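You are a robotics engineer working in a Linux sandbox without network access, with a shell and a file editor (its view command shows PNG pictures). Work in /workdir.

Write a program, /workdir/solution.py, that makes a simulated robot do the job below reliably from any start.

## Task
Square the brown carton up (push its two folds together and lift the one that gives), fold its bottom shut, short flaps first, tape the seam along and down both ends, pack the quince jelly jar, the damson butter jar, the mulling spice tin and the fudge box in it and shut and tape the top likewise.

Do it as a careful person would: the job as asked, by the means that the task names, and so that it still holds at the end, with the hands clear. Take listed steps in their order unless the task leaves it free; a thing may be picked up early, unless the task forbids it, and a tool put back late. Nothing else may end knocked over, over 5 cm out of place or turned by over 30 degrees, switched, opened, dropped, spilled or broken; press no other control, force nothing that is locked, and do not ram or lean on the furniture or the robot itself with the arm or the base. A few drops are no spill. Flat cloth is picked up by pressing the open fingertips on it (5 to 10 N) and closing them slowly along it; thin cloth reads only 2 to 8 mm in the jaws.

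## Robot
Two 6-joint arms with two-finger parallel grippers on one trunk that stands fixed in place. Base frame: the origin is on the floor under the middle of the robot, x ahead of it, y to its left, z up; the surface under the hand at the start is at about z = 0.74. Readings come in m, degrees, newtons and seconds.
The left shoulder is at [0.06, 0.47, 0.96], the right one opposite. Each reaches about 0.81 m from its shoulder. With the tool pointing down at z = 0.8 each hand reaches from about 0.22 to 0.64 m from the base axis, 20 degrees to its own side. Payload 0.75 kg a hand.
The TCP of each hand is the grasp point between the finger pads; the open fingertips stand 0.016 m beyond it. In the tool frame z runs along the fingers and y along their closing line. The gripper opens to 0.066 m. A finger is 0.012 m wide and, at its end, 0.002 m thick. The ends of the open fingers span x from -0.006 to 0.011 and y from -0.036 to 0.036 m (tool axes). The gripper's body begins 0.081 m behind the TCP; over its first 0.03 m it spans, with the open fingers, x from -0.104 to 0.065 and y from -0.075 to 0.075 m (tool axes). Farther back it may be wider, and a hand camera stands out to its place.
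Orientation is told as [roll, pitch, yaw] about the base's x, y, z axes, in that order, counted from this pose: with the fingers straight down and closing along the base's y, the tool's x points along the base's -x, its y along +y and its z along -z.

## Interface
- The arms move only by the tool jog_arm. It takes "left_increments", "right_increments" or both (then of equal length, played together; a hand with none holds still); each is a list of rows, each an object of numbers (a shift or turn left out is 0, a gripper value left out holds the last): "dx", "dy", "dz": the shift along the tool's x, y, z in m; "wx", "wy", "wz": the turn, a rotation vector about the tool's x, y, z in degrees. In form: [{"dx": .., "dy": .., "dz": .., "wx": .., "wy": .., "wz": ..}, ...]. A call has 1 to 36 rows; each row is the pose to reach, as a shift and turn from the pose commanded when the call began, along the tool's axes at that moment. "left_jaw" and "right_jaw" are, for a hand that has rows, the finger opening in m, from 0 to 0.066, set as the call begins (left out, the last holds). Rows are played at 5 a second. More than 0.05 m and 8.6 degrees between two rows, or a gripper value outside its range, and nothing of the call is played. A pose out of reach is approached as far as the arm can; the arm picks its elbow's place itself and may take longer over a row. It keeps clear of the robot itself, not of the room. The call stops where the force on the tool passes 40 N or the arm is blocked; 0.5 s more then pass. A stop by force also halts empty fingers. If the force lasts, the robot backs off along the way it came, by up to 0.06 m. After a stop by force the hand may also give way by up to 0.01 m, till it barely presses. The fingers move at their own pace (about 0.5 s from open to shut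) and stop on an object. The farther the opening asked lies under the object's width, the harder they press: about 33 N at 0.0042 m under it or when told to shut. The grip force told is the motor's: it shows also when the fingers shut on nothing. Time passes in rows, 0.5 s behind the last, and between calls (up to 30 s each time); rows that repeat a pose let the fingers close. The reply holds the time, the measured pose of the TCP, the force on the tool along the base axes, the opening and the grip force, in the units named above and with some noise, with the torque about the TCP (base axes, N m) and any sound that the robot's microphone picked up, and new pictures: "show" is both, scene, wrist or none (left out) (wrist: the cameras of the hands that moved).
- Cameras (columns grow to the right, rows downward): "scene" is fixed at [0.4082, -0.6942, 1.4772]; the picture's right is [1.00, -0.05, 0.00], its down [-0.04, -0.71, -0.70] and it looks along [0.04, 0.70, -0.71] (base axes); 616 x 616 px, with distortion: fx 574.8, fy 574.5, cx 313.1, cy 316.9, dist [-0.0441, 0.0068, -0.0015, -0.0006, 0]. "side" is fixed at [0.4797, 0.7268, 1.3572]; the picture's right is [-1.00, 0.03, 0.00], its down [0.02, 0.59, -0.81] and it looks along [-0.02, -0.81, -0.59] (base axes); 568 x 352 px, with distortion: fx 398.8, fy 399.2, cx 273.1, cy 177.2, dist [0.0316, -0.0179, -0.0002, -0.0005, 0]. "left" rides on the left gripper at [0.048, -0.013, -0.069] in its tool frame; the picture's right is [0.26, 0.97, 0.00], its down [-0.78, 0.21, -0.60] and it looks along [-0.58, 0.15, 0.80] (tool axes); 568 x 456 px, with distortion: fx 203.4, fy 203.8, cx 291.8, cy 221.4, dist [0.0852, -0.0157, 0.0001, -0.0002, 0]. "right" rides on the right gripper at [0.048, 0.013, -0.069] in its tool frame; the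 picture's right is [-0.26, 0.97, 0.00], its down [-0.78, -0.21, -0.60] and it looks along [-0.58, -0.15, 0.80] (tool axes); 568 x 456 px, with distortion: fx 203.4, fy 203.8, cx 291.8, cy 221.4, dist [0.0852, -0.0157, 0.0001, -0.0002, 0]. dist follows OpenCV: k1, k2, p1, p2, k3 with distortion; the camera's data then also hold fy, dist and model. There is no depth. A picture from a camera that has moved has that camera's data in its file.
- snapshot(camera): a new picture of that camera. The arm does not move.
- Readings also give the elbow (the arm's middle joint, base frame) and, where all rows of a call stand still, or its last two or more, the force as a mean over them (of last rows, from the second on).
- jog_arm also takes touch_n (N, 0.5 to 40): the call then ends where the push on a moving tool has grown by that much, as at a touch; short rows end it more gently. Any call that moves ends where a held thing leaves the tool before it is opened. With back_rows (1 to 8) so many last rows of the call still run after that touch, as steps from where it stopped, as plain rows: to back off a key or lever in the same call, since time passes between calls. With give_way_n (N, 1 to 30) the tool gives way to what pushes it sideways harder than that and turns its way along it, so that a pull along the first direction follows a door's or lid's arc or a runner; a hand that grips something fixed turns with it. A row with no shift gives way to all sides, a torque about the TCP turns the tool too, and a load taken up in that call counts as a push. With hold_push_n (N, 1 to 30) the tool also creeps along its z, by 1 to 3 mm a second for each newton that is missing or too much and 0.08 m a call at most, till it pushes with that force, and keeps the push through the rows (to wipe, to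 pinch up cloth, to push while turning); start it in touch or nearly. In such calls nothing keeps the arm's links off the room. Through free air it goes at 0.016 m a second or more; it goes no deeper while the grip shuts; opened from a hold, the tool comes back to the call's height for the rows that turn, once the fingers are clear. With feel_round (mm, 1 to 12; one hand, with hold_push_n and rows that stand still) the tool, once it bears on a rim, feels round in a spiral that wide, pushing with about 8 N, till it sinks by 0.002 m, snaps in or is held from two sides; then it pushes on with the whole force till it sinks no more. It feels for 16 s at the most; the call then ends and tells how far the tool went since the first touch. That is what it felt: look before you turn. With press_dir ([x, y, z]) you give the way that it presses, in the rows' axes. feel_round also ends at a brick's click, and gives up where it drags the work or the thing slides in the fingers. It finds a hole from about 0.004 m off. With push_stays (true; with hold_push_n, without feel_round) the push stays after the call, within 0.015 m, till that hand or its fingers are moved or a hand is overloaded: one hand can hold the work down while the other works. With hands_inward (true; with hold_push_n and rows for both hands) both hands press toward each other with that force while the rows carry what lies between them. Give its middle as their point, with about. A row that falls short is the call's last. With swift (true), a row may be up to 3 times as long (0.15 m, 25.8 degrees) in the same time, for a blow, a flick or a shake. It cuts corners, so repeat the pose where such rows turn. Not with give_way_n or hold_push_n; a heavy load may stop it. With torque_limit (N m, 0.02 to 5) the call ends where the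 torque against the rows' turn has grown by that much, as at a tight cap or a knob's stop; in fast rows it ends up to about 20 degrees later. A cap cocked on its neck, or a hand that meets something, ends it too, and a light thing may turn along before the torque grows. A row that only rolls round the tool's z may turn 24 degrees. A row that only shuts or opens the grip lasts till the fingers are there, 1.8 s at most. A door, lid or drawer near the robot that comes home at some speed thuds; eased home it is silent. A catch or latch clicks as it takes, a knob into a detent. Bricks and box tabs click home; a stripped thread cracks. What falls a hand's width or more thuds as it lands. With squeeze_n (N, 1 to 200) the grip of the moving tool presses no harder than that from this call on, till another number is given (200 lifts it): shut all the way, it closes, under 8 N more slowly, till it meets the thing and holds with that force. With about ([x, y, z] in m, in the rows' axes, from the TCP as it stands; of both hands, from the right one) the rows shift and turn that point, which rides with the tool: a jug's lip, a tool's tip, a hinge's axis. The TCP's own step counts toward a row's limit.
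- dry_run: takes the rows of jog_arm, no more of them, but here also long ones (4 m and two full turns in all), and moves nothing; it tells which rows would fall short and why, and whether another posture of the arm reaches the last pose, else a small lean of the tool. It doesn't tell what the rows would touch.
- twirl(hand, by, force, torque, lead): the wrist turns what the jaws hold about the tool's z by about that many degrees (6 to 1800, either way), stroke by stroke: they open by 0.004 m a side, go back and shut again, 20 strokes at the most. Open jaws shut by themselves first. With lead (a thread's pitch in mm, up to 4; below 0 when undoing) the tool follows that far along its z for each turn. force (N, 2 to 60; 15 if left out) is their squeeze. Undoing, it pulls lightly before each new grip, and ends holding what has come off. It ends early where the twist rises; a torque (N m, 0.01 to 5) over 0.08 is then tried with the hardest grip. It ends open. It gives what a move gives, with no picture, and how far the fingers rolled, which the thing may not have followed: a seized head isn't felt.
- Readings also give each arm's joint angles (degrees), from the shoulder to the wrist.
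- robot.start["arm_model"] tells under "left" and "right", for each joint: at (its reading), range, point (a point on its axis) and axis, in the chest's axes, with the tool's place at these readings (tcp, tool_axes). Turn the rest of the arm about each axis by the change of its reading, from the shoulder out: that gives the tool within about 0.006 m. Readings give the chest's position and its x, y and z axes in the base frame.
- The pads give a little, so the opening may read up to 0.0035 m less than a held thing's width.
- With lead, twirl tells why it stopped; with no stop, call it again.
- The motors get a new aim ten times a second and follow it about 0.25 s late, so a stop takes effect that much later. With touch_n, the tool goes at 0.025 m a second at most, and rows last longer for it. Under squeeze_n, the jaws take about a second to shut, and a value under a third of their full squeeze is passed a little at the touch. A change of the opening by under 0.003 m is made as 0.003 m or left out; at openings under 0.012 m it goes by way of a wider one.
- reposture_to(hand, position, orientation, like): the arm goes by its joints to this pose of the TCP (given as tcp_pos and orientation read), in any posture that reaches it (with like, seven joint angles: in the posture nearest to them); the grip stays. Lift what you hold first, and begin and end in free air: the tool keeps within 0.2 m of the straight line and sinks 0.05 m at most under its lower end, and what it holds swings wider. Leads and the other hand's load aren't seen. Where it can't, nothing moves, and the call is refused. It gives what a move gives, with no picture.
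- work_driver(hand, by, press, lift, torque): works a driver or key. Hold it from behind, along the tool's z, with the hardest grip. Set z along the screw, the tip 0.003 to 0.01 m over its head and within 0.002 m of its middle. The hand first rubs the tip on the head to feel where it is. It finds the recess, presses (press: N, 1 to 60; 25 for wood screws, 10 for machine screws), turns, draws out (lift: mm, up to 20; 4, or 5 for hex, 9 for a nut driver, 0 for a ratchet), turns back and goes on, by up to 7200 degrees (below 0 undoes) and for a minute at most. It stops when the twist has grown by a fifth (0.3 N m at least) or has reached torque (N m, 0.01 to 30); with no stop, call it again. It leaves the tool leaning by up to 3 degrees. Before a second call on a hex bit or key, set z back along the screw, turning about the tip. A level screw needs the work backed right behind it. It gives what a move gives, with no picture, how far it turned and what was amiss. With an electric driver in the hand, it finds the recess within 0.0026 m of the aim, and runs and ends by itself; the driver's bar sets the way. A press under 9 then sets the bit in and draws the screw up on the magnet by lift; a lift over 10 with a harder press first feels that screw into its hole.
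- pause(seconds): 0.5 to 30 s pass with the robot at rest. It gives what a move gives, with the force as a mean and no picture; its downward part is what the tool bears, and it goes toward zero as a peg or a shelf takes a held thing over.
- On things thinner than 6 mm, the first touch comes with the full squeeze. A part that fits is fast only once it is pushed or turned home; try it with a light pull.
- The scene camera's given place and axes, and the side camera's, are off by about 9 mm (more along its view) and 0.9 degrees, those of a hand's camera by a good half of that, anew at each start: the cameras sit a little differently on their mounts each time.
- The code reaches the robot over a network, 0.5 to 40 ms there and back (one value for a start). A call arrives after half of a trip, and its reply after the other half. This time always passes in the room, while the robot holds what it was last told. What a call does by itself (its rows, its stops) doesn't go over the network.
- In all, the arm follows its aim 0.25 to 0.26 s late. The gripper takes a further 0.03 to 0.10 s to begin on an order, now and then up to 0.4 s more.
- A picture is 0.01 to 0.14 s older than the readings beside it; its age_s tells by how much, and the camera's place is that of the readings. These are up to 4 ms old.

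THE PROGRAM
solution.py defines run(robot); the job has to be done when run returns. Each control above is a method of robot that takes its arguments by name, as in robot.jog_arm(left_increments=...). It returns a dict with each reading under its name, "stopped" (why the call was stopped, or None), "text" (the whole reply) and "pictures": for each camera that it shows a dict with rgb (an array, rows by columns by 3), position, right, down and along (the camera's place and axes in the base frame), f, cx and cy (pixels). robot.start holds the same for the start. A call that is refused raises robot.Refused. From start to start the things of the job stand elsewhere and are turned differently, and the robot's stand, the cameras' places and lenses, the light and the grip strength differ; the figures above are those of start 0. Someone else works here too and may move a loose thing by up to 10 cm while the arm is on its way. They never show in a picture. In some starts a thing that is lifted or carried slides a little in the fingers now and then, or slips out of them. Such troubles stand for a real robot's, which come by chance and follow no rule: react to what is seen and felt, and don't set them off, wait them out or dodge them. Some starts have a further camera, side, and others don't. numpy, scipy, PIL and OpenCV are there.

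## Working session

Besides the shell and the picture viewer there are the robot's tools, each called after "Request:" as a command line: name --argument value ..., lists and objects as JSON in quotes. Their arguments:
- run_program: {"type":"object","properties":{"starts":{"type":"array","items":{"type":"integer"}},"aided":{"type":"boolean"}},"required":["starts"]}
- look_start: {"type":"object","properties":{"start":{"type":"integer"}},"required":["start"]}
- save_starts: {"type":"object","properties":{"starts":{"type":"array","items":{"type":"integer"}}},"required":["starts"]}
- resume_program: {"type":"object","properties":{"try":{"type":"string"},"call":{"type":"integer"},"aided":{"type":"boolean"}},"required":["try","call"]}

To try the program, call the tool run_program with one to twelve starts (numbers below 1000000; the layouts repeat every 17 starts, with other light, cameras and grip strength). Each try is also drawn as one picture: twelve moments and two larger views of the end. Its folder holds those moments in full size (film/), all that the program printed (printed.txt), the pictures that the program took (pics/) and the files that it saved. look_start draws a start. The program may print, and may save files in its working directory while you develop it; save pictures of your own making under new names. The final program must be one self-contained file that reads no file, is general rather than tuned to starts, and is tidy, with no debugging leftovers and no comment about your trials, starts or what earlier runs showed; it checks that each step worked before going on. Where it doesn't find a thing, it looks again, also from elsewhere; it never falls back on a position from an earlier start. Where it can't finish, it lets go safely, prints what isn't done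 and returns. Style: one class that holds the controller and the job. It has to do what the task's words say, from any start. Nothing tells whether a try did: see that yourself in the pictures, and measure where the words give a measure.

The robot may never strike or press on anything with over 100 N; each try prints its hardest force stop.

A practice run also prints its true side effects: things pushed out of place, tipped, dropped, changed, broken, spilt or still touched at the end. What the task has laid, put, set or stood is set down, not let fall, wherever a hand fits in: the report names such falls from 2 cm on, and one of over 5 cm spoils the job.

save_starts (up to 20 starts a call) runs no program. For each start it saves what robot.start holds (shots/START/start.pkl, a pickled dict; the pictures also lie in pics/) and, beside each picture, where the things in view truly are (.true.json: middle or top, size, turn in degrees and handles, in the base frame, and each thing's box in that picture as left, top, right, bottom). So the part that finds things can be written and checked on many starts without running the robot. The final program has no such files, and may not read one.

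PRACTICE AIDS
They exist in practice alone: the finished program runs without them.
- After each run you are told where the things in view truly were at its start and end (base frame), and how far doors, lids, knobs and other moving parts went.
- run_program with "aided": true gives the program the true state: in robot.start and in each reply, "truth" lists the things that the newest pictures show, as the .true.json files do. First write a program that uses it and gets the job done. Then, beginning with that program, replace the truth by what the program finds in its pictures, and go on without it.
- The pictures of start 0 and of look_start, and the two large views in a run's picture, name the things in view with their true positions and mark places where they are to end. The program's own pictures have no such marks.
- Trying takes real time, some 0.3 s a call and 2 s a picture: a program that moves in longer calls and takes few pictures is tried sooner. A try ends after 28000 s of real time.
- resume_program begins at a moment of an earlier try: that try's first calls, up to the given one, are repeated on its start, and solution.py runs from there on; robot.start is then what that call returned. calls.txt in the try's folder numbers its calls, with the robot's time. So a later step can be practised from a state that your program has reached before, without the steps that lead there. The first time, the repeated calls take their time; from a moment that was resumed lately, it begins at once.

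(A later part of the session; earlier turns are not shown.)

View /tmp/m1.png

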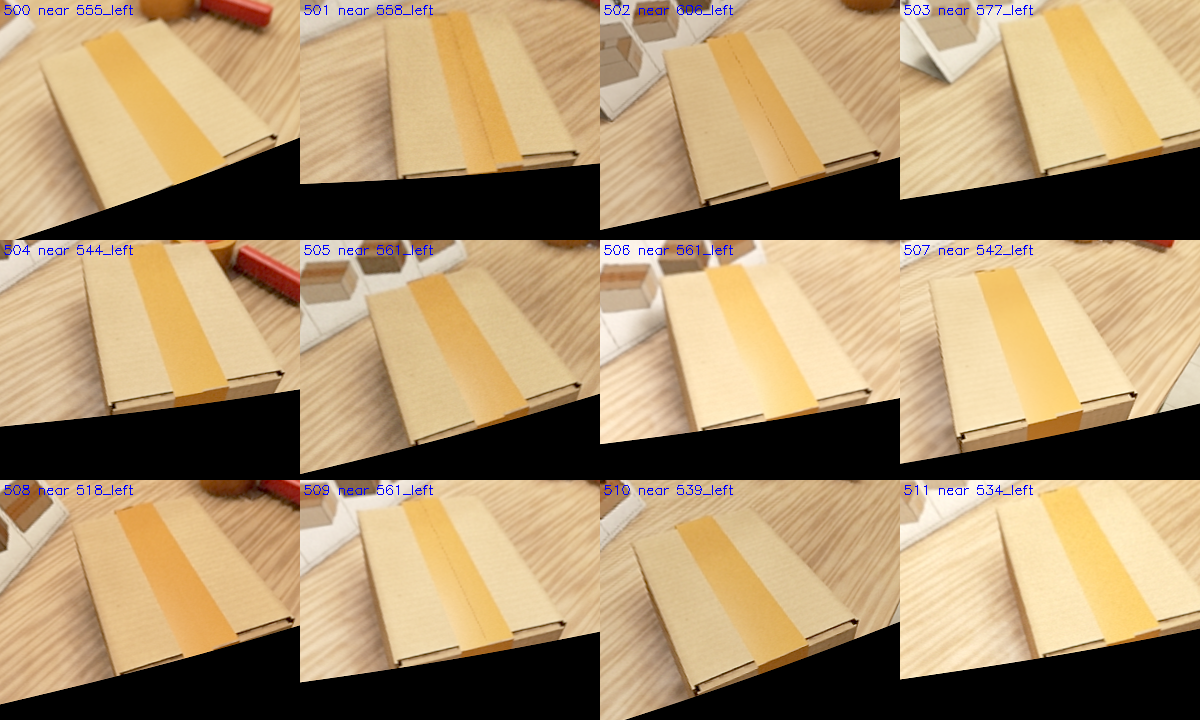

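View /tmp/m.png

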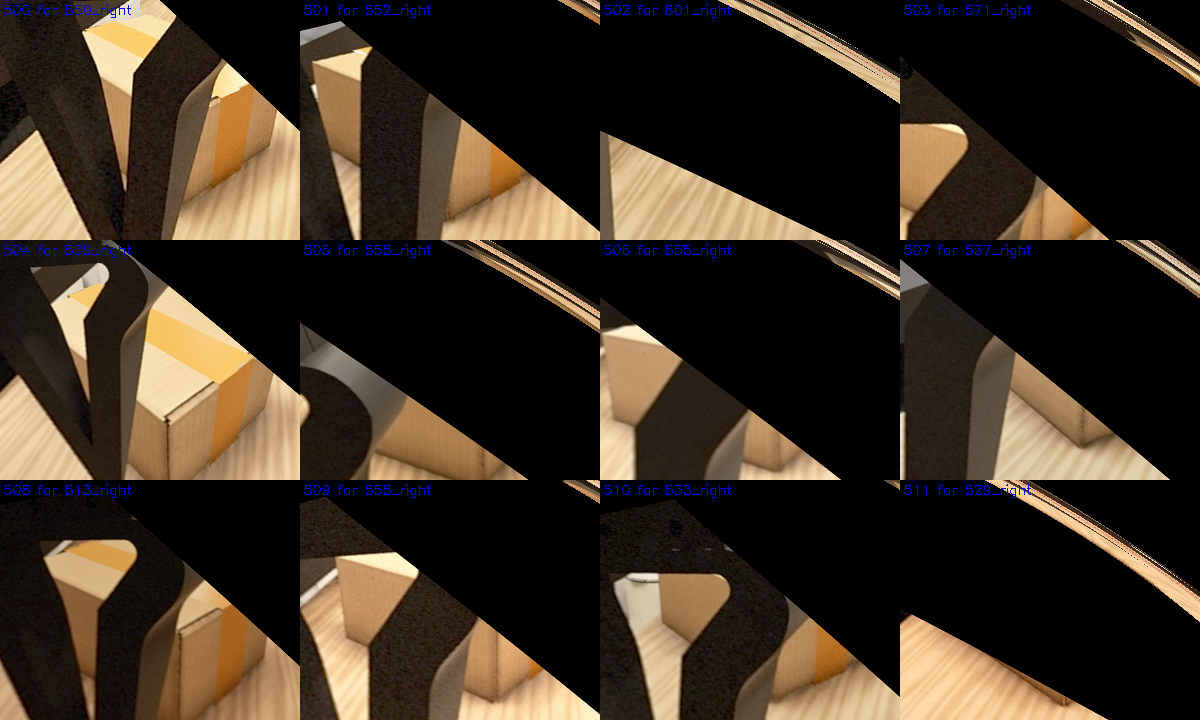

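```bash
cd /workdir/src; cat w_dev.py; cat a_math.py | sed -n 1,169p
```

```text
# ======================================================================== development wrapper
import glob, os, pickle, time, traceback


def rpy_of(axes):
    return Rotation.from_matrix(axes @ TOOL_DOWN).as_euler('xyz', degrees=True)


def true_standing(T):
    c = T['brown carton']; A = (c['yaw'] + 90) % 180 - 90; P = {'front': np.array(c['centre'][:2])}
    for k in ('left', 'right', 'back'):
        for n, f in ((k + ' wall', 'centre'), (k + ' bottom flap', 'pivot'), (k + ' top flap', 'pivot')):
            if n in T: P[k] = np.array(T[n][f][:2]); break
    if 'back' in P: m = (P['front'] + P['back']) / 2
    elif 'left' in P and 'right' in P: m = (P['left'] + P['right']) / 2
    else: m = np.array(T['inside']['top'][:2])
    d = rot_z(-A)[:2, :2] @ (P['front'] - m); skew = np.degrees(np.arctan(d[0] / d[1]))
    flaps = {}
    for n, t in T.items():
        if 'flap' in n and t['pivot'][2] > c['centre'][2]:
            d = rot_z(-A)[:2, :2] @ (np.array(t['pivot'][:2]) - m)
            flaps[(FAR if d[0] > 0 else NEAR) if n.split()[0] in ('left', 'right') else (LEFT if d[1] > 0 else RIGHT)] = t['now']
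    return m, A, skew, flaps


def true_opening(T):
    return T['left wall']['now'] if 'left wall' in T else T['right wall']['now'] if 'right wall' in T else 180 - T['back wall']['now'] if 'back wall' in T else np.nan


def true_roller(T, centre, turn, rim, guess):
    from scipy.optimize import least_squares
    t = T.get('red tape gun')
    if not t or 'handles' not in t: return None
    d = np.subtract(t['handles'][0], t['centre'])
    def res(r):
        G = guess @ from_rotvec(r)
        return np.r_[(G @ [-.093, -.0165, 0] - d) * 2000, (np.degrees(np.arccos(G[2, 2])) - t['tilt']) / .3, ((np.degrees(np.arctan2(G[1, 0], G[0, 0])) - t['yaw'] + 180) % 360 - 180) * np.hypot(G[0, 0], G[1, 0]) / .4, r / 15]
    G = guess @ from_rotvec(least_squares(res, np.zeros(3)).x); M = rot_z(turn); g = M.T @ G
    return (t['centre'] + G @ GUN_ROLLER - vec(*centre, rim)) @ M, np.degrees(np.arctan2(g[0, 0], -g[2, 0])), round(np.degrees(np.arcsin(g[0, 2])))


TRUE_NAME = {'fudge box': 'fudge box', 'spice tin': 'mulling spice tin', 'quince jar': 'quince jelly jar', 'damson jar': 'damson butter jar'}


class Logged(CartonPacker):
    KEEP = ('robot', 'out', 'log', 'reading', 'began', 'looks', 'T')

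    def __init__(self, robot):
        self.n = 0; self.out = open('out.txt', 'w'); self.log = []; self.looks = []; self.began = time.time(); self.T = {}; self.first = 0; self.sounds = []
        self.note_truth(robot.start)
        super().__init__(robot)
        if robot.start['time'] > 0:
            key = self.key(robot.start)
            best = (1e9,)
            for f in sorted(glob.glob('/workdir/runs/*/states.pkl'))[::-1]:
                for k, v in pickle.load(open(f, 'rb')).items():
                    d = np.abs(np.subtract(k, key)); d = max(d[0] * 0.002, d[1:].max())
                    if d < best[0]: best = (d, f, v)
            if best[0] > 0.006: raise SystemExit('no state for ' + str(key))
            self.__dict__.update(best[2]); self.say('resumed', best[:2], self.first)

    @staticmethod
    def key(r): return (round(r['time'], 1), *r['left_tcp_pos'], *r['right_tcp_pos'])

    def say(self, *a): print(*a, file=self.out, flush=True)

    def note_truth(self, reply):
        if 'truth' in reply: self.T = {t['name'].replace('brown carton ', ''): t for t in reply['truth']}

    def truth_text(self):
        T, o = self.T, ''
        if 'brown carton' in T:
            c = T['brown carton']
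            if 60 < c['tilt'] < 120:
                try:
                    m, A, sk, fl = true_standing(T)
                    o += f"S({m[0]*1000:.0f},{m[1]*1000:.0f},{c['centre'][2]*1000:.0f}) A{A:.0f} t{c['tilt']} sk{sk:.0f} " + ' '.join('FLNR'[k] + f'{v:.0f}' for k, v in sorted(fl.items()))
                except Exception: o += 'S?'
            else: o += f"C({c['centre'][0]*1000:.0f},{c['centre'][1]*1000:.0f},{c['centre'][2]*1000:.0f}) y{c['yaw']:.0f} t{c['tilt']} th{true_opening(T):.0f}"
        return o

    def call(self, control, **arguments):
        reply = super().call(control, **arguments); self.n += 1; self.note_truth(reply)
        self.sounds += [x.strip() for line in reply.get('text', '').splitlines() if line.startswith('heard:') for x in line[6:].split(',')]
        self.log.append(dict(n=self.n, control=control, L={k: v for k, v in reply.items() if k != 'pictures'}))
        if control == 'jog_arm': self.pending = [h for h in HANDS if h + '_increments' in arguments]
        return reply

    def move(self, *a, **k):
        import sys
        f = sys._getframe(1)
        while f.f_code.co_name in ('move', 'grip', 'feel', 'take', 'release', 'after_stop', 'carry', 'drag'): f = f.f_back
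        n = len(self.sounds)
        try: super().move(*a, **k)
        finally:
            L = self.reading; s = f"[{self.n}] {f.f_code.co_name}:{f.f_lineno} t={L['time']} {self.truth_text()}"
            for h in HANDS:
                if k.get(h) is not None: s += f" |{h[0]} e={np.round(self.lag(h)*1000).astype(int)} F={np.round(L[h+'_wrist_force']).astype(int)} w={L[h+'_grip_width']*1000:.0f}"
            if self.sounds[n:]: s += ' HEARD ' + ','.join(self.sounds[n:])
            if L.get('stopped'): s += ' STOP ' + L['stopped'][:90]
            self.say(s + self.extra())
            self.log[-1]['goal'] = dict(self.goal); self.log[-1]['at'] = (f.f_code.co_name, f.f_lineno)
        key = self.first, f.f_code.co_name
        if key in FAULTS:
            FAULTS[key] -= 1
            if FAULTS[key] == 0: raise RuntimeError('injected')

    def inspect(self):
        self.move(right=[(self.at(0.1, -0.2, 0.15), aim(self.turn + 90, 20)), (self.at(0.17, -0.1, 0.05), aim(self.turn + 100, 25))], swing=True)
        self.shoot('right', 'scene')

    def extra(self):
        s = ''
        if self.gun_lifted and self.T.get('red tape gun', {}).get('tilt', 0) > 65:
            r = true_roller(self.T, self.centre, self.turn, self.rim, self.pose('right')[1] @ gun_in_hand(self.gun_seat)[1])
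            if r: s += f" roller{np.round(r[0]*1000).astype(int)}/{np.round((self.roller()-r[0])*1000).astype(int)} l{r[1]:.0f} k{r[2]}"
        elif self.T.get('red tape gun', {}).get('tilt', 0) > 1: t = self.T['red tape gun']; s += f" G{t['centre']} y{t['yaw']} t{t['tilt']}"
        for k, n in TRUE_NAME.items():
            t = self.T.get(n)
            if t and (t['foot_top_z'][0] > .7495 or t['tilt'] > 1): s += f" {k[:3]}{np.round(np.array(t['centre'])*1000).astype(int)}t{t['tilt']}"
        return s

    def work(self):
        S = {}; steps = self.steps()
        try:
            for i in range(self.first, min(len(steps), LAST + 1)):
                self.first = i
                if self.n:
                    S[self.key(self.reading)] = pickle.loads(pickle.dumps({k: v for k, v in self.__dict__.items() if k not in self.KEEP}))
                    pickle.dump(S, open('states.pkl', 'wb'))
                self.say(f'=== {i} {steps[i][0]} call={self.n} t={self.reading["time"]} W={time.time()-self.began:.0f}')
                steps[i][1]()
            self.say('=== END', self.reading['time'])
            if INSPECT and i == 18 and 'Fake' not in str(self.robot): self.inspect()
        except Exception:
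            self.say('=== FAILED', traceback.format_exc()[-900:])
            if 'Fake' in str(self.robot): raise
            for c in self.robot.start['pictures']: self.call('snapshot', camera=c)
            self.let_go()
        finally:
            pickle.dump(self.log, open('log.pkl', 'wb')); pickle.dump(self.looks, open('looks.pkl', 'wb'))


class Watched(Logged):
    """Logs what the eyes find beside the truth, and keeps the looks."""

    def note_truth(self, reply):
        super().note_truth(reply)

    def shoot(self, *names):
        import sys
        f = sys._getframe(1)
        while f.f_code.co_name.split('_')[0] in ('see', 'find', 'look', '<lambda>'): f = f.f_back
        T, pics, views = {}, {}, []
        for c in names:
            if c not in self.cameras: continue
            p = self.call('snapshot', camera=c)['pictures'][c]; T.update(self.T); views.append(self.view_of(c, p))
            pics[c] = {k: v for k, v in p.items() if k != 'rgb'}; pics[c]['sum'] = int(p['rgb'].sum())
        self.T = T
        self.looks.append(dict(tag=sys._getframe(1).f_code.co_name, at=(f.f_code.co_name, f.f_lineno), step=self.first, n=self.n, T=T, pics=pics, L={k: v for k, v in self.reading.items() if k not in ('pictures', 'truth')},
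                               me=pickle.dumps({k: v for k, v in self.__dict__.items() if k not in self.KEEP})))
        return views

    def see_carton(self, *a, **k):
        t = time.process_time(); self.agreement = np.zeros(4); ok = super().see_carton(*a, **k); FITS.clear(); i = lambda v: np.round(v).astype(int)
        self.looks[-1].setdefault('calls', []).append((a[:3], {x: y for x, y in k.items() if x != 'views'})); self.looks[-1]['after'] = self.state.copy()
        s = f"   see#{len(self.looks)-1} {'' if ok else 'LOST '}ag{i(self.agreement)} {time.process_time()-t:.1f}s {i(self.centre*1000)} A{self.turn:.0f} sk{self.skew:.0f}" + (f" fl{i(self.flaps)}" if self.rim else '')
        try:
            c = self.T['brown carton']
            if self.rim is None: e = np.r_[(self.centre - c['centre'][:2]) * 1000, self.turn - c['yaw'] - 90, self.skew + 90 - true_opening(self.T)]; fe = ''
            else:
                m, A, sk, fl = true_standing(self.T); e = np.r_[(self.centre - m) * 1000, self.turn - A, self.skew - sk]; fe = i([self.flaps[k] - fl.get(k, self.flaps[k]) for k in range(4)])
            s += f" ERR{i(e)}{fe}" + (' BAD' if np.abs(e[:2]).max() > 9 or abs(e[2]) > 3 else '') + self.inside_text()
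        except Exception: pass
        self.say(s); return ok

    def fit_carton(self, *a):
        FITS.append(super().fit_carton(*a)); return FITS[-1]

    def fit_one_by_one(self, *a):
        FITS.append(super().fit_one_by_one(*a)); return FITS[-1]

    def believe(self, state, doubt):
        self.agreement = next((r[2] for r in FITS[::-1] if r[0] is state), np.zeros(4)); super().believe(state, doubt)

    def inside_text(self):
        s = ''
        for k, n in TRUE_NAME.items():
            t = self.T.get(n)
            if t and self.first > 8:
                d = rot_z(-self.turn) @ (vec(*t['centre']) - vec(*self.centre, FLOOR))
                if abs(d[0]) < .12 and abs(d[1]) < .08 and (k == list(GOODS)[min(self.first - 9, 3)] or t['tilt'] or self.first == 13): s += f" {k[:3]}{np.round(d*1000).astype(int)}t{t['tilt']}"
        return s

    def thing_text(self, name, place, yaw):
        t = self.T.get(TRUE_NAME.get(name, 'red tape gun'))
        return f" {name[:3]}{np.round(place[:2]*1000).astype(int)}" + (f"ERR{np.round((place[:2]-t['centre'][:2])*1000).astype(int)}" + (f"{(yaw-t['yaw']+90)%180-90:.0f}" if name in YAWS else '') if t else '')

    def match_goods(self, *a):
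        r = super().match_goods(*a)
        if self.first == 0 or len(a[0]) > 3 or 'side' not in self.cameras and len(a[0]) > 2: self.say(f'   goods#{len(self.looks)-1}', *[self.thing_text(n, p, y) + f' {s:.2f}' for n, (s, p, y) in r.items()])
        return r

    def refine(self, views, name, *a):
        r = super().refine(views, name, *a); self.say(f'   refine#{len(self.looks)-1}', self.thing_text(name, *r[1:]), f'{r[0]:.2f}'); return r

    def see_gun_in_hand(self):
        try: super().see_gun_in_hand()
        finally: self.say(f'   seat#{len(self.looks)-1}', np.round((self.gun_seat - GUN_SEAT) * vec(1e3, 1e3, 1e3, 1, 1, 1)), self.extra())

    def choose_grasp(self, name):
        g = super().choose_grasp(name)
        if name == 'fudge box' and OFFSET is not None: g = g[0], OFFSET
        self.say('   grasp', name, round(g[0]), g[1], 'room', round(1000 * self.finger_room(name, *g))); return g

    def see_packed(self, name, a, b):
        r = super().see_packed(name, a, b); self.say(f'   packed#{len(self.looks)-1}', name, r); return r

    def attempt(self, action):
        def noted():
            try: action()
            except RuntimeError as e: self.say('   RETRY', e); raise
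        return super().attempt(noted)


FITS = []
FAULTS = {}
LAST = 99
INSPECT = False
OFFSET = None


def run(robot):
    Watched(robot).work()
"""Erects a flat carton, tapes its bottom, packs four goods in it and tapes its top.

A pose is a pair (point between the fingertips, tool axes). The standing carton's own
coordinates are a along the seam, b to the left of it and h up from the rim.
"""
import re
from functools import partial
from itertools import product

import cv2
import numpy as np
from scipy.ndimage import gaussian_filter1d, maximum_filter1d
from scipy.optimize import minimize
from scipy.spatial.distance import pdist
from scipy.spatial.transform import Rotation

HANDS = ('left', 'right')
TABLE = 0.74

# Arms
SHOULDER = {'left': np.array([0.06, 0.47, 0.96]), 'right': np.array([0.06, -0.47, 0.96])}
JOINT_SIGN = {'left': np.array([-1, 1, 1, -1, 1, -1]), 'right': np.ones(6)}
JOINT_RANGE = np.array([[-175, 175], [-104, 70], [2, 178], [-175, 175], [-105, 126], [-175, 175]])
JOINT_SLACK = np.array([0, 0, 0, 5, 3, 9])
UPPER_ARM, ELBOW_OFFSET, FOREARM, WRIST_TO_TIP, TCP_TO_TIP = 0.3, 0.05955, 0.3, 0.2157, 0.016
TOOL_DOWN = np.diag([-1.0, 1.0, -1.0])
OPEN = 0.066

# Carton, between the middles of its walls
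HALF_LONG, HALF_WIDE, WALL, FLAP = 0.1118, 0.0767, 0.101, 0.076
RIM_UPSIDE_DOWN, RIM_UPRIGHT, FLOOR = TABLE + 0.176, TABLE + 0.105, TABLE + 0.008
FAR, LEFT, NEAR, RIGHT = range(4)

# Goods: their heights, the depth of the grip, and the place and way of the hand in the carton
GOODS = {'fudge box': 0.036, 'spice tin': 0.05, 'quince jar': 0.072, 'damson jar': 0.072}
GRIP_DEPTH = {'fudge box': 0.014, 'spice tin': 0.014, 'quince jar': 0.018, 'damson jar': 0.018}
PACKING = {'fudge box': (0.055, -0.018, -90, 11, 22), 'spice tin': (-0.005, -0.035, -90, 15),
           'quince jar': (-0.005, 0.032, -90, 3), 'damson jar': (-0.066, 0.0, -180, 10)}
BOARD = TABLE + 0.008

# Tape gun: u runs from the handle to the head, v across it, w up as it lies
GUN_MIDDLE_HEIGHT = TABLE + 0.029
GUN_GRIP = np.array([-0.05, -0.0165, -0.006])
GUN_ROLLER = np.array([0.1415, -0.05, 0.0])
GUN_DROOP = 48
GUN_SEAT = np.array([0.006, 0.001, 0.0035, 0, 0, 0])
WALL_LANE = 0.007  # the soft arm gives to the right by so much when the roller presses on an end wall
GUN_WEIGHT_CENTRE = np.array([0.06, -0.02, 0.04])

# What the eyes estimate: the carton, and for each camera its mount's error, its wobble and its arm's joint errors
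CAMERAS = ('scene', 'side', 'left', 'right')
X, Y, TURN, SHEAR, LIFT, TIP_A, TIP_B, FLAPS = *range(7), slice(7, 11)
MOUNT, WOBBLE, JOINTS = ({name: slice(first + 18 * k, first + 18 * k + 6) for k, name in enumerate(CAMERAS)}
                         for first in (11, 17, 23))
STATE_SIZE = 11 + 18 * len(CAMERAS)


def vec(*values):
    return np.array(values, float)


def cos(angle):
    return np.cos(np.radians(angle))


def sin(angle):
    return np.sin(np.radians(angle))


def rot_x(angle):
    return np.array([[1, 0, 0], [0, cos(angle), -sin(angle)], [0, sin(angle), cos(angle)]])


def rot_y(angle):
    return np.array([[cos(angle), 0, sin(angle)], [0, 1, 0], [-sin(angle), 0, cos(angle)]])


def rot_z(angle):
    return np.array([[cos(angle), -sin(angle), 0], [sin(angle), cos(angle), 0], [0, 0, 1]])


def from_rotvec(turn):
    return Rotation.from_rotvec(turn, degrees=True).as_matrix()


def to_rotvec(axes):
    return Rotation.from_matrix(axes).as_rotvec(degrees=True)


def aim(azimuth, tilt, spin=0):
    """Tool axes with the fingers tilted from straight down toward an azimuth, spun about themselves."""
    return rot_z(azimuth) @ rot_y(180 - tilt) @ rot_z(spin)


def lean(azimuth, tilt, axes):
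    """The tool axes with the fingertips swung toward an azimuth."""
    return rot_z(azimuth) @ rot_y(-tilt) @ rot_z(-azimuth) @ axes


def raised(pose, height):
    return pose[0] + vec(0, 0, height), pose[1]


def sweep(first, last, step=10):
    return np.linspace(first, last, int(np.ceil(abs(last - first) / step)) + 1)


def arm_chain(hand, joints):
    """The elbow, the wrist, the fingertip pose and the six joint axes."""
    q = joints * JOINT_SIGN[hand]
    waist = rot_z(q[0])
    elbow = SHOULDER[hand] + waist @ rot_y(q[1]) @ vec(ELBOW_OFFSET, 0, UPPER_ARM)
    forearm = waist @ rot_y(q[1] + q[2])
    wrist = elbow + FOREARM * forearm[:, 2]
    rolled = forearm @ rot_z(q[3])
    tool = rolled @ rot_y(q[4]) @ rot_z(q[5])
    axes = np.array([vec(0, 0, 1), waist[:, 1], waist[:, 1], forearm[:, 2], rolled[:, 1], tool[:, 2]])
    return elbow, wrist, (wrist + WRIST_TO_TIP * tool[:, 2], tool), axes * JOINT_SIGN[hand][:, None]


def forward(hand, joints):
    return arm_chain(hand, joints)[2]


def corrected(hand, joints, errors, pose):
    """A pose that rides with the tool, after the joints have turned on by the errors."""
    before, after = forward(hand, joints), forward(hand, joints + errors)
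    turn = after[1] @ before[1].T
    return after[0] + turn @ (pose[0] - before[0]), turn @ pose[1]


def inverse(hand, pose, near=None):
    """Joint angles for a pose, nearest to `near` or else with the wrist bent down; None out of reach."""
    wrist = pose[0] - WRIST_TO_TIP * pose[1][:, 2] - SHOULDER[hand]
    out, reach = np.hypot(wrist[0], wrist[1]), np.linalg.norm(wrist)
    upper, offset = np.hypot(ELBOW_OFFSET, UPPER_ARM), np.arctan2(ELBOW_OFFSET, UPPER_ARM)
    if not 0.05 < reach < upper + FOREARM:
        return None
    lift = np.arccos((upper ** 2 + reach ** 2 - FOREARM ** 2) / (2 * upper * reach))
    bend = np.arccos((upper ** 2 + FOREARM ** 2 - reach ** 2) / (2 * upper * FOREARM))
    arm = np.degrees([np.arctan2(wrist[1], wrist[0]), np.arctan2(out, wrist[2]) - lift - offset,
                      np.pi - bend + offset])
    m = (rot_z(arm[0]) @ rot_y(arm[1] + arm[2])).T @ pose[1]
    options = [np.r_[arm, np.degrees([np.arctan2(s * m[1, 2], s * m[0, 2]), s * np.arccos(np.clip(m[2, 2], -1, 1)),
                                      np.arctan2(s * m[2, 1], -s * m[2, 0])])] * JOINT_SIGN[hand] for s in (1, -1)]
    joints = options[0]
    if near is not None:
        joints = near + min(((q - near + 180) % 360 - 180 for q in options), key=np.linalg.norm)
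    return joints if np.all(np.abs(joints - np.clip(joints, *JOINT_RANGE.T)) <= JOINT_SLACK) else None


def gun_in_hand(seat):
    """The gun's middle and axes in the tool's, when it sits shifted and turned by `seat` from the aimed grip."""
    axes = from_rotvec(seat[3:]) @ (rot_y(-GUN_DROOP) @ TOOL_DOWN @ rot_z(180)).T
    return vec(0, 0, -TCP_TO_TIP) + axes @ (seat[:3] - GUN_GRIP), axes


def friction_lag(hand, joints, sense, with_gun):
    """How far each joint trails its command after turning in the given sense (-1 to 1)."""
    elbow, wrist, (point, tool), axes = arm_chain(hand, joints)
    levers = point + tool @ GUN_WEIGHT_CENTRE - np.array([SHOULDER[hand], SHOULDER[hand], elbow, wrist, wrist, wrist])
    softness = vec(0, 0.15 - 0.1 * sense[1], 0.04, 0.65, 0.35, 1.0)
    sag = np.sum(axes * np.cross(levers, vec(0, 0, -9.81)), axis=1) * softness
    elbow, wrist = elbow - SHOULDER[hand], wrist - SHOULDER[hand]
    outward = vec(wrist[0], wrist[1], 0) / np.hypot(wrist[0], wrist[1])
    load = 9.81 * (0.775 * elbow + 1.275 * wrist + 0.063 * tool[:, 2]) @ outward
    rising = vec(-0.12, -0.55 + 0.12 * load, 0, -0.2, -0.22, -0.2)
    falling = vec(0.12, 0.4 + 0.25 * load, 0.8, 0.2, 0.22, 0.2)
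    return (rising + falling) / 2 + (rising - falling) / 2 * sense + with_gun * sag
```

```bash
cd /workdir/src; sed -n 1,140p a_eyes.py; cat fake2.py
```

```text
def carton_plates(shear, upper, lower):
    """Corners (12, 4, 3) of the walls and flaps in the carton's a, b, h; `upper` and `lower` are flap angles."""
    slant, up = HALF_WIDE * vec(sin(shear), cos(shear), 0), vec(0, 0, 1)
    corners = [vec(HALF_LONG * a, 0, 0) + b * slant for a, b in ((1, -1), (1, 1), (-1, 1), (-1, -1), (1, -1))]
    plates = []
    for side, (first, last) in enumerate(zip(corners, corners[1:])):
        along = (last - first) / np.linalg.norm(last - first)
        inward = vec(-along[1], along[0], 0)
        drop, inset, length = (0.004, 0.006, 0.078) if side in (FAR, NEAR) else (0.0, 0.003, FLAP)
        for hinge, reach, inset in ((drop, (2 * drop - WALL) * up, 0),
                                    (drop, length * (sin(upper[side]) * inward + cos(upper[side]) * up), inset),
                                    (WALL - drop, length * (sin(lower[side]) * inward - cos(lower[side]) * up), inset)):
            p, q = first + inset * along - hinge * up, last - inset * along - hinge * up
            plates.append([p, q, q + reach, p + reach])
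    return np.array(plates)


def unit(vectors):
    return vectors / np.maximum(np.linalg.norm(vectors, axis=-1, keepdims=True), 1e-9)


def project(view, camera, points):
    """Pixels and depths of points for a camera given as (place, axes)."""
    local = (points - camera[0]) @ camera[1]
    return local[..., :2] / np.maximum(local[..., 2:], 0.01) * view['focal'] + view['middle'], local[..., 2]


def hidden(points, eye, plates):
    """Which points lie behind one of the plates."""
    first, second = plates[:, 1] - plates[:, 0], plates[:, 3] - plates[:, 0]
    normal = unit(np.cross(first, second))
    rays = points - eye
    slope = rays @ normal.T
    part = np.sum((plates[:, 0] - eye) * normal, axis=1) / np.where(np.abs(slope) < 1e-9, 1e-9, slope)
    hit = eye + part[..., None] * rays[:, None] - plates[:, 0]
    inside = np.ones(part.shape, bool)
    for edge in (first, second):
        inside &= np.abs(np.sum(hit * edge, axis=2) / np.sum(edge ** 2, axis=1) - 0.5) < 0.5
    return np.any(inside & (part > 0) & ((1 - part) * np.abs(slope) > 0.0019), axis=1)


def warmth(rgb):
    """Hue (0 is red, 1 yellow) and saturation of warm colours."""
    red, green, blue = np.moveaxis(rgb, -1, 0)
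    return (green - blue + 2) / np.maximum(red - blue + 4, 1), (red - blue) / (red + 8)


def exposure_gain(picture):
    """The factor that brings a dark camera's view of the table to the usual brightness."""
    rgb = cv2.blur(picture['rgb'].astype(np.float32), (3, 3))
    hue, saturation = warmth(rgb)
    wood = (np.abs(hue - 0.57) < 0.22) & (saturation > 0.27) & (rgb[..., 0] > 24)
    return float(np.clip(120 / np.percentile(rgb[wood][:, 2], 75), 1, 2)) if wood.mean() > 0.02 else 1.0


def prepare(picture, gain, fixed):
    """A picture without distortion, with maps of brightness, hue, saturation, card colour and what is not robot.

    Card turns pale yellow where it is overexposed, and the fixed cameras see the arms' lit faces.
    """
    focal, middle = vec(picture['f'], picture.get('fy', picture['f'])), vec(picture['cx'], picture['cy'])
    lens = np.array([[focal[0], 0, middle[0]], [0, focal[1], middle[1]], [0, 0, 1]])
    rgb = cv2.undistort(np.ascontiguousarray(picture['rgb']), lens, np.array(picture.get('dist', np.zeros(5)), float))
    rgb = cv2.GaussianBlur(np.minimum(gain * rgb.astype(np.float32), 255), (0, 0), 0.7)
    soft = cv2.GaussianBlur(rgb, (0, 0), 1.0)
    red, (hue, saturation) = soft[..., 0], warmth(soft)
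    wood = (np.abs(hue - 0.55) < 0.25) & (saturation > 0.15) & (red > 90)
    card = (hue > 0.35) & ((hue < 0.79) | (red > 246)) & (saturation > 0.27 - 0.13 * above(red, 190, 56)) & (red > 24)
    grey = max(100, np.median(soft[card][:, 2])) if fixed and card.any() else 100
    robot = ((red < grey) & (saturation < 0.3) & (saturation > -0.7)) | (red < 24)
    robot = cv2.dilate(cv2.morphologyEx(robot.astype(np.uint8), cv2.MORPH_OPEN, np.ones((7, 7))), np.ones((7, 7)))
    shades = np.log(rgb + 14) @ np.float32([[0.33, 1, 1], [0.34, -2, 0], [0.33, 1, -1]])
    left, _, right = np.linalg.svd(np.array([picture['right'], picture['down'], picture['along']], float).T)
    return {'rgb': rgb, 'focal': focal, 'middle': middle,
            'camera': (np.array(picture['position'], float), left @ right),
            'maps': np.dstack([shades, card, 1 - robot]).astype(np.float32),
            'wood': (np.median(hue[wood]), np.median(saturation[wood])) if wood.any() else (0.57, 0.4)}


def outline_places():
    """Short pieces of a plate's outline, the hinge first: start, end and a point inside, in parts of its sides."""
    ring = np.array([[0, 0], [1, 0], [1, 1], [0, 1], [0, 0]], float)
    return np.array([[p + (q - p) * (k + part) / count + depth * vec(p[1] - q[1], q[0] - p[0])
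                      for part, depth in ((0.1, 0), (0.9, 0), (0.5, 0.05))]
                     for p, q, count in zip(ring, ring[1:], (7, 3, 7, 3)) for k in range(count)])


OUTLINE = outline_places()


def edge_pieces(plates, eye=None):
    """The outlines' pieces in space, on the faces that are turned to the eye."""
    spans, corner = plates[:, [1, 3]] - plates[:, :1], plates[:, 0]
    if eye is not None:
        normal = unit(np.cross(spans[:, 0], spans[:, 1]))
        facing = np.sum(normal * unit(eye - plates.mean(axis=1)), axis=1)
        corner = corner + 0.0017 * normal * np.tanh(8 * facing)[:, None]
    return (corner[:, None, None] + OUTLINE @ spans[:, None]).reshape(-1, 3, 3)


def pieces_in_view(view, camera, pieces, plates, margin):
    """The pieces' pixels and depths, and which of them the camera can see past the plates."""
    pixels, depth = project(view, camera, pieces)
    size = vec(*view['rgb'].shape[1::-1])
    seen = ((depth.min(axis=1) > 0.04) & np.all(np.abs(pixels[:, 2] - size / 2) < size / 2 + margin, axis=1)
            & (np.linalg.norm(pixels[:, 0] - pixels[:, 1], axis=1) > 3))
    seen[seen] = ~hidden(pieces[seen, :2].mean(axis=1), camera[0], plates)
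    return pixels, depth[:, 2], seen


def edge_odds(view, pixels, reach):
    """For each piece and each shift across it, in pixels: how much more likely a card edge is there than by chance."""
    along = pixels[:, 1] - pixels[:, 0]
    across = unit(along[:, ::-1] * vec(-1, 1))
    across *= np.where(np.sum(across * (pixels[:, 2] - pixels[:, 0]), axis=1) < 0, -1, 1)[:, None]
    grid = (pixels[:, None, None, 0] + np.linspace(0, 1, 7)[:, None, None] * along[:, None, None]
            + np.arange(-reach, reach + 1)[:, None] * across[:, None, None]).astype(np.float32)
    flat = grid.reshape(len(grid), -1, 2)
    samples = np.dstack([cv2.remap(view['maps'][..., part], flat, None, cv2.INTER_LINEAR)
                         for part in (slice(3), slice(3, 5))])
    profile = samples.reshape(*grid.shape[:3], 5).mean(axis=1)
    shades, card, known = profile[..., :3], profile[..., 3], np.clip(4 * profile[..., 4] - 3, 0, 1)
    slope, curve = (gaussian_filter1d(shades, 1.0, axis=1, order=order) for order in (1, 2))
    energy = slope ** 2 + 1.7 * curve ** 2
    noise = np.median(energy, axis=1, keepdims=True) + vec(0.003, 0.002, 0.003) ** 2
    strength = np.sum(energy / noise, axis=2)
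    peak = strength / maximum_filter1d(strength + 1e-6, 7, axis=1)
    edge = strength ** 1.5 / (strength ** 1.5 + 25 ** 1.5) * peak ** 2
    card = maximum_filter1d(card, 5, axis=1, origin=-2)
    edge *= card * known
    clutter = gaussian_filter1d(edge, 15, axis=1) + 0.04
    return across, known * (0.2 + 0.2 * card + 0.65 * edge / clutter) + 1 - known


def pick(table, shifts):
    middle = table.shape[1] // 2
    return table[np.arange(len(table)), np.clip(np.rint(shifts).astype(int) + middle, 0, 2 * middle)]

"offline reach and clearance check of solution.py with an ideal robot"
import sys,os,json,pickle,importlib.util,numpy as np
sys.path.insert(0,'/workdir/dev'); import geo
from scipy.spatial import cKDTree
sp=importlib.util.spec_from_file_location('sol','/workdir/solution.py'); S=importlib.util.module_from_spec(sp); sp.loader.exec_module(S)
from scipy.spatial.transform import Rotation as Rot
np.set_printoptions(precision=3,suppress=True,linewidth=200)
GUN={0:(.543,-.572,-13),1:(.472,-.578,21),4:(.427,-.459,17)}
try: GUN.update({int(k):v for k,v in json.load(open('/workdir/src/guns.json')).items()})
except FileNotFoundError: pass
class Fake:
    def __init__(s,k):
        s.start=pickle.load(open(f'/workdir/shots/{k}/start.pkl','rb'))
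    def snapshot(s,camera): return {'pictures':{camera:{}}}
class Job(getattr(S,"Exp",S.Watched)):
    def setup(s,k):
        s.k=k; s.warn={}; T={}
        for c in ('scene','side','left','right'):
            try:
                for t in json.load(open(f'/workdir/shots/{k}/pics/000_{c}.true.json'))['things']: T[t['name']]=t
            except FileNotFoundError: pass
        s.T0=T; s.w={h:.066 for h in S.HANDS}; s.t=0; s.cx=T['brown carton']['centre'][0]; s.opened=False
    def flag(s,what,v):
        f=sys._getframe(1)
        while f.f_code.co_name in ('move','carry','drag','grip','feel','commands','flag','plan','<dictcomp>'): f=f.f_back
        key=(s.first,f.f_code.co_name,f.f_lineno,what); s.warn[key]=min(s.warn.get(key,1e9),round(v))
    def pose(s,h):
        if not hasattr(s,'goal'): return s.read_pose(h)
        return (s.goal[h][0]+[0,.012,0],s.goal[h][1]) if h=='right' and s.first==1 and s.goal[h][0][2]>.8 else s.goal[h]
    def lag(s,h): return np.array([0,0,-.01*(s.first in (5,16) and (S.rot_z(-s.turn)@(s.goal[h][0]-s.at(0,0,0)))[0]<-.16)])
    def read_joints(s,h): return s.joints[h] if hasattr(s,'joints') else super().read_joints(h)
    def width(s,h): return {2:.003,3:.003,8:.003,14:.003,4:.022,15:.022}.get(s.first,.052)
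    def feel(s,steps,tries):
        n=1
        s.move(**{h:(s.goal[h][0]+(2 if s.first==1 else 4)*d,s.goal[h][1]) for h,d in steps.items()}); s.t+=2.5; return s.first<9
    def squeeze(s,lag): s.t+=3; return -.01
    def call(s,control,**a):
        s.n+=1; s.log.append({})
        if control=='jog_arm':
            for h in S.HANDS:
                if h+'_jaw' in a: s.w[h]=a[h+'_jaw']
                if h+'_increments' in a:
                    r=np.array([[0]*6]+[list(x.values()) for x in a[h+'_increments']]); n=len(r)-1
                    assert np.linalg.norm(np.diff(r[:,:3],axis=0),axis=1).max()<.05,'row too long '+str(np.linalg.norm(np.diff(r[:,:3],axis=0),axis=1))+str(s.joints[h])
                    R=Rot.from_rotvec(r[:,3:],degrees=True); assert np.degrees((R[:-1].inv()*R[1:]).magnitude()).max()<8.6,'row turns too far'
            s.t+=n*.2+.55
            if s.first in (5,16) and 'right_increments' in a:
                r=s.roller(); f=sys._getframe(1)
                while f.f_code.co_name=='move': f=f.f_back
                s.rips=0 if f.f_code.co_name=='lift_gun' else s.rips+(abs(r[0])<.107 and r[2]<.02 and (r[0]>0 or r[2]<-.04 or f.f_code.co_name=='steer_roller' or -.025<r[2]<-.019))+3*(f.f_code.co_name=='tape_seam'); s.most_rips=max(s.most_rips,s.rips)
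        if control=='reposture_to': s.t+=2.5
        s.reading['time']=round(s.t,1); return {}
    def reach(s,h,pose,near):
        q=S.inverse(h,pose,near)
        if q is None:
            import lib0
            raise RuntimeError(f'{h} {pose[0]} z{pose[1][:,2]} q={lib0.ik(h,pose[0]-.016*pose[1][:,2],pose[1],near)}')
        return q
    def commands(s,h,path):
        r=super().commands(h,path); Q=np.array([s.joints[h]]+[c[1] for c in r]); s.cur=getattr(s,'cur',{}); s.cur[h]=path
        if s.first:
            m=np.abs(np.diff(Q,axis=0)).max()
            if m>19: s.flag(h+' fast joint',-m)
        m=np.minimum(Q-S.JOINT_RANGE[:,0],S.JOINT_RANGE[:,1]-Q)
        if m.min()<0: s.flag(h+f' limit q{m.min(0).argmin()+1}',m.min())
        if Q[:,2].min()<24: s.flag(h+' stretched',Q[:,2].min())
        if np.abs(Q[:,4]).min()<12: s.flag(h+' wrist straight',np.abs(Q[:,4]).min())
        G=geo.hand(s.w[h])-[0,0,.016]; body=G[G[:,2]<-.05]
        for p,R in path:
            P=p+body@R.T
            d=P[:,2].min()-.74
            if d<.015: s.flag(h+' table',d*1000)
            d=np.hypot(np.maximum(P[:,0]-.18,0),np.maximum(P[:,2]-.833,0)).min()
            if d<.02: s.flag(h+' platform',d*1000)
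            m=(np.abs(P[:,1]-s.T0['brown carton']['centre'][1]-.05)<.28)&(P[:,2]<1.05)
            d=((s.cx+.17-P[m,0])*.906+(P[m,2]-.74)*.42).min() if m.any() else 1
            if d<.02: s.flag(h+' leaflet',d*1000)
            P=p+G@R.T
            if s.gun is not None and s.first not in (4,5,6,15,16,17):
                U=(P-s.gun[0])@S.rot_z(s.gun[1])
                d=min(np.linalg.norm(np.maximum(np.abs(U-c)-e,0),axis=1).min() for c,e in (([-.085,-.0165,-.004],[.07,.012,.018]),([.11,-.03,0],[.043,.032,.027])));d=min(d,np.hypot(np.maximum(np.linalg.norm(U[:,:2]-[.0345,.009],axis=1)-.053,0),np.maximum(U[:,2]-.029,0)).min())
                if d<.015: s.flag(h+' gun',d*1000)
            for n,(c,y) in s.goods.items():
                if s.first>=9 and n==list(S.GOODS)[s.first-9 if s.first<13 else 0]: continue
                d=np.hypot(np.maximum(np.linalg.norm(P[:,:2]-c,axis=1)-(.036 if n[0]=='f' else .027),0),np.maximum(P[:,2]-.748-S.GOODS[n],0)).min()
                if d<.012: s.flag(h+' '+n,d*1000)
        return r
    def move(s,*a,**k):
        s.cur={}; old=dict(s.goal); S.CartonPacker.move(s,*a,**k)
        n=max(len(v) for v in s.cur.values()); P={h:s.cur.get(h,[old[h]]*n) for h in S.HANDS}
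        for i in range(n):
            C=[P[h][i][0]+(geo.hand(s.w[h])-[0,0,.016])@P[h][i][1].T for h in S.HANDS]
            d=cKDTree(C[0]).query(C[1])[0].min()
            if d<.03: s.flag('hands',d*1000)
    def view_of(s,name,p): return {'name':name}
    def calibrate_mount(s,v): pass
    def see_carton(s,*a,**k):
        if s.first==0: s.centre,s.turn=np.array(s.T0['brown carton']['centre'][:2]),0
        if s.first==1 and 'square_up' in [sys._getframe(i).f_code.co_name for i in (4,)]: s.skew=-25
        if s.first==13 and s.turn<-20 and 'A' in os.environ: s.centre,s.turn=s.top_place[0]+[.02,-.01],float(os.environ['A'])
        if s.first==2 and s.skew==5: s.skew=2
        return True
    def see_goods(s,v): s.goods={k:(np.array(s.T0[n]['centre'][:2]),s.T0[n]['yaw']) for k,n in S.TRUE_NAME.items()}; return True
    def see_good(s,n):
        if 'CROWD' in os.environ and s.first==9:
            p,y=s.goods[n]; m=s.middle_of_goods(); d=S.rot_z(float(os.environ['CROWD']))[:2,:2]@(m-p); s.goods[n]=(p+.034*d/np.linalg.norm(d),y)
            g=s.choose_grasp(n); t=np.degrees(np.arctan2(*(p-S.SHOULDER['left'][:2])[::-1])); print(f'[{g[0]-t:.0f} {g[1]} room {1000*s.finger_room(n,*g):.0f}]',end='')
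        return True
    def keep_in_sight(s,n): pass
    def see_packed(s,*a): return True
    def see_gun(s,*a):
        c=s.T0['brown carton']['centre']; g=GUN.get(s.k,(c[0]+.06,max(c[1]-.43,-.62),5)); s.gun=(np.array([g[0],g[1],.769]),g[2]); return True
    def see_gun_in_hand(s): s.gun_seat=S.GUN_SEAT+np.r_[0,0,0,eval(os.environ.get('SEAT','0,0,0'))]*(s.first in (5,16) and s.roller()[0]<-.12)
    def retry(s,a,r,tries=3): return a()
    def check_shut(s):
        super().check_shut()
        if s.first==5: s.centre=s.at(float(os.environ.get('DA',.035)),0,0)[:2]
    def shoot(s,*a): return []
os.makedirs('/tmp/fk',exist_ok=True); os.chdir('/tmp/fk'); W={}
for k in map(int,sys.argv[1:] or range(17)):
    j=Job(Fake(k)); j.setup(k)
    try: j.work(); print(k,'ok',round(j.t),end='; ')
    except Exception as e:
        import traceback; tb=[f for f in traceback.extract_tb(e.__traceback__) if f.name not in ('move','commands','reach','work','swinging_path','<module>','call')]
        print(k,'FAIL step',j.first,str(e)[:120],[(f.name,f.lineno) for f in tb][-3:]); break
    for key,v in j.warn.items(): W.setdefault(key,[]).append((k,v))
print()
for key in sorted(W):
    if key[0]<int(os.environ.get('FROM',0)): continue
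    v=W[key]; print(*key,':',' '.join(f'{a}:{b}' for a,b in v) if len(v)<6 else f'{len(v)} layouts, worst {min(v,key=lambda x:x[1])}')
```

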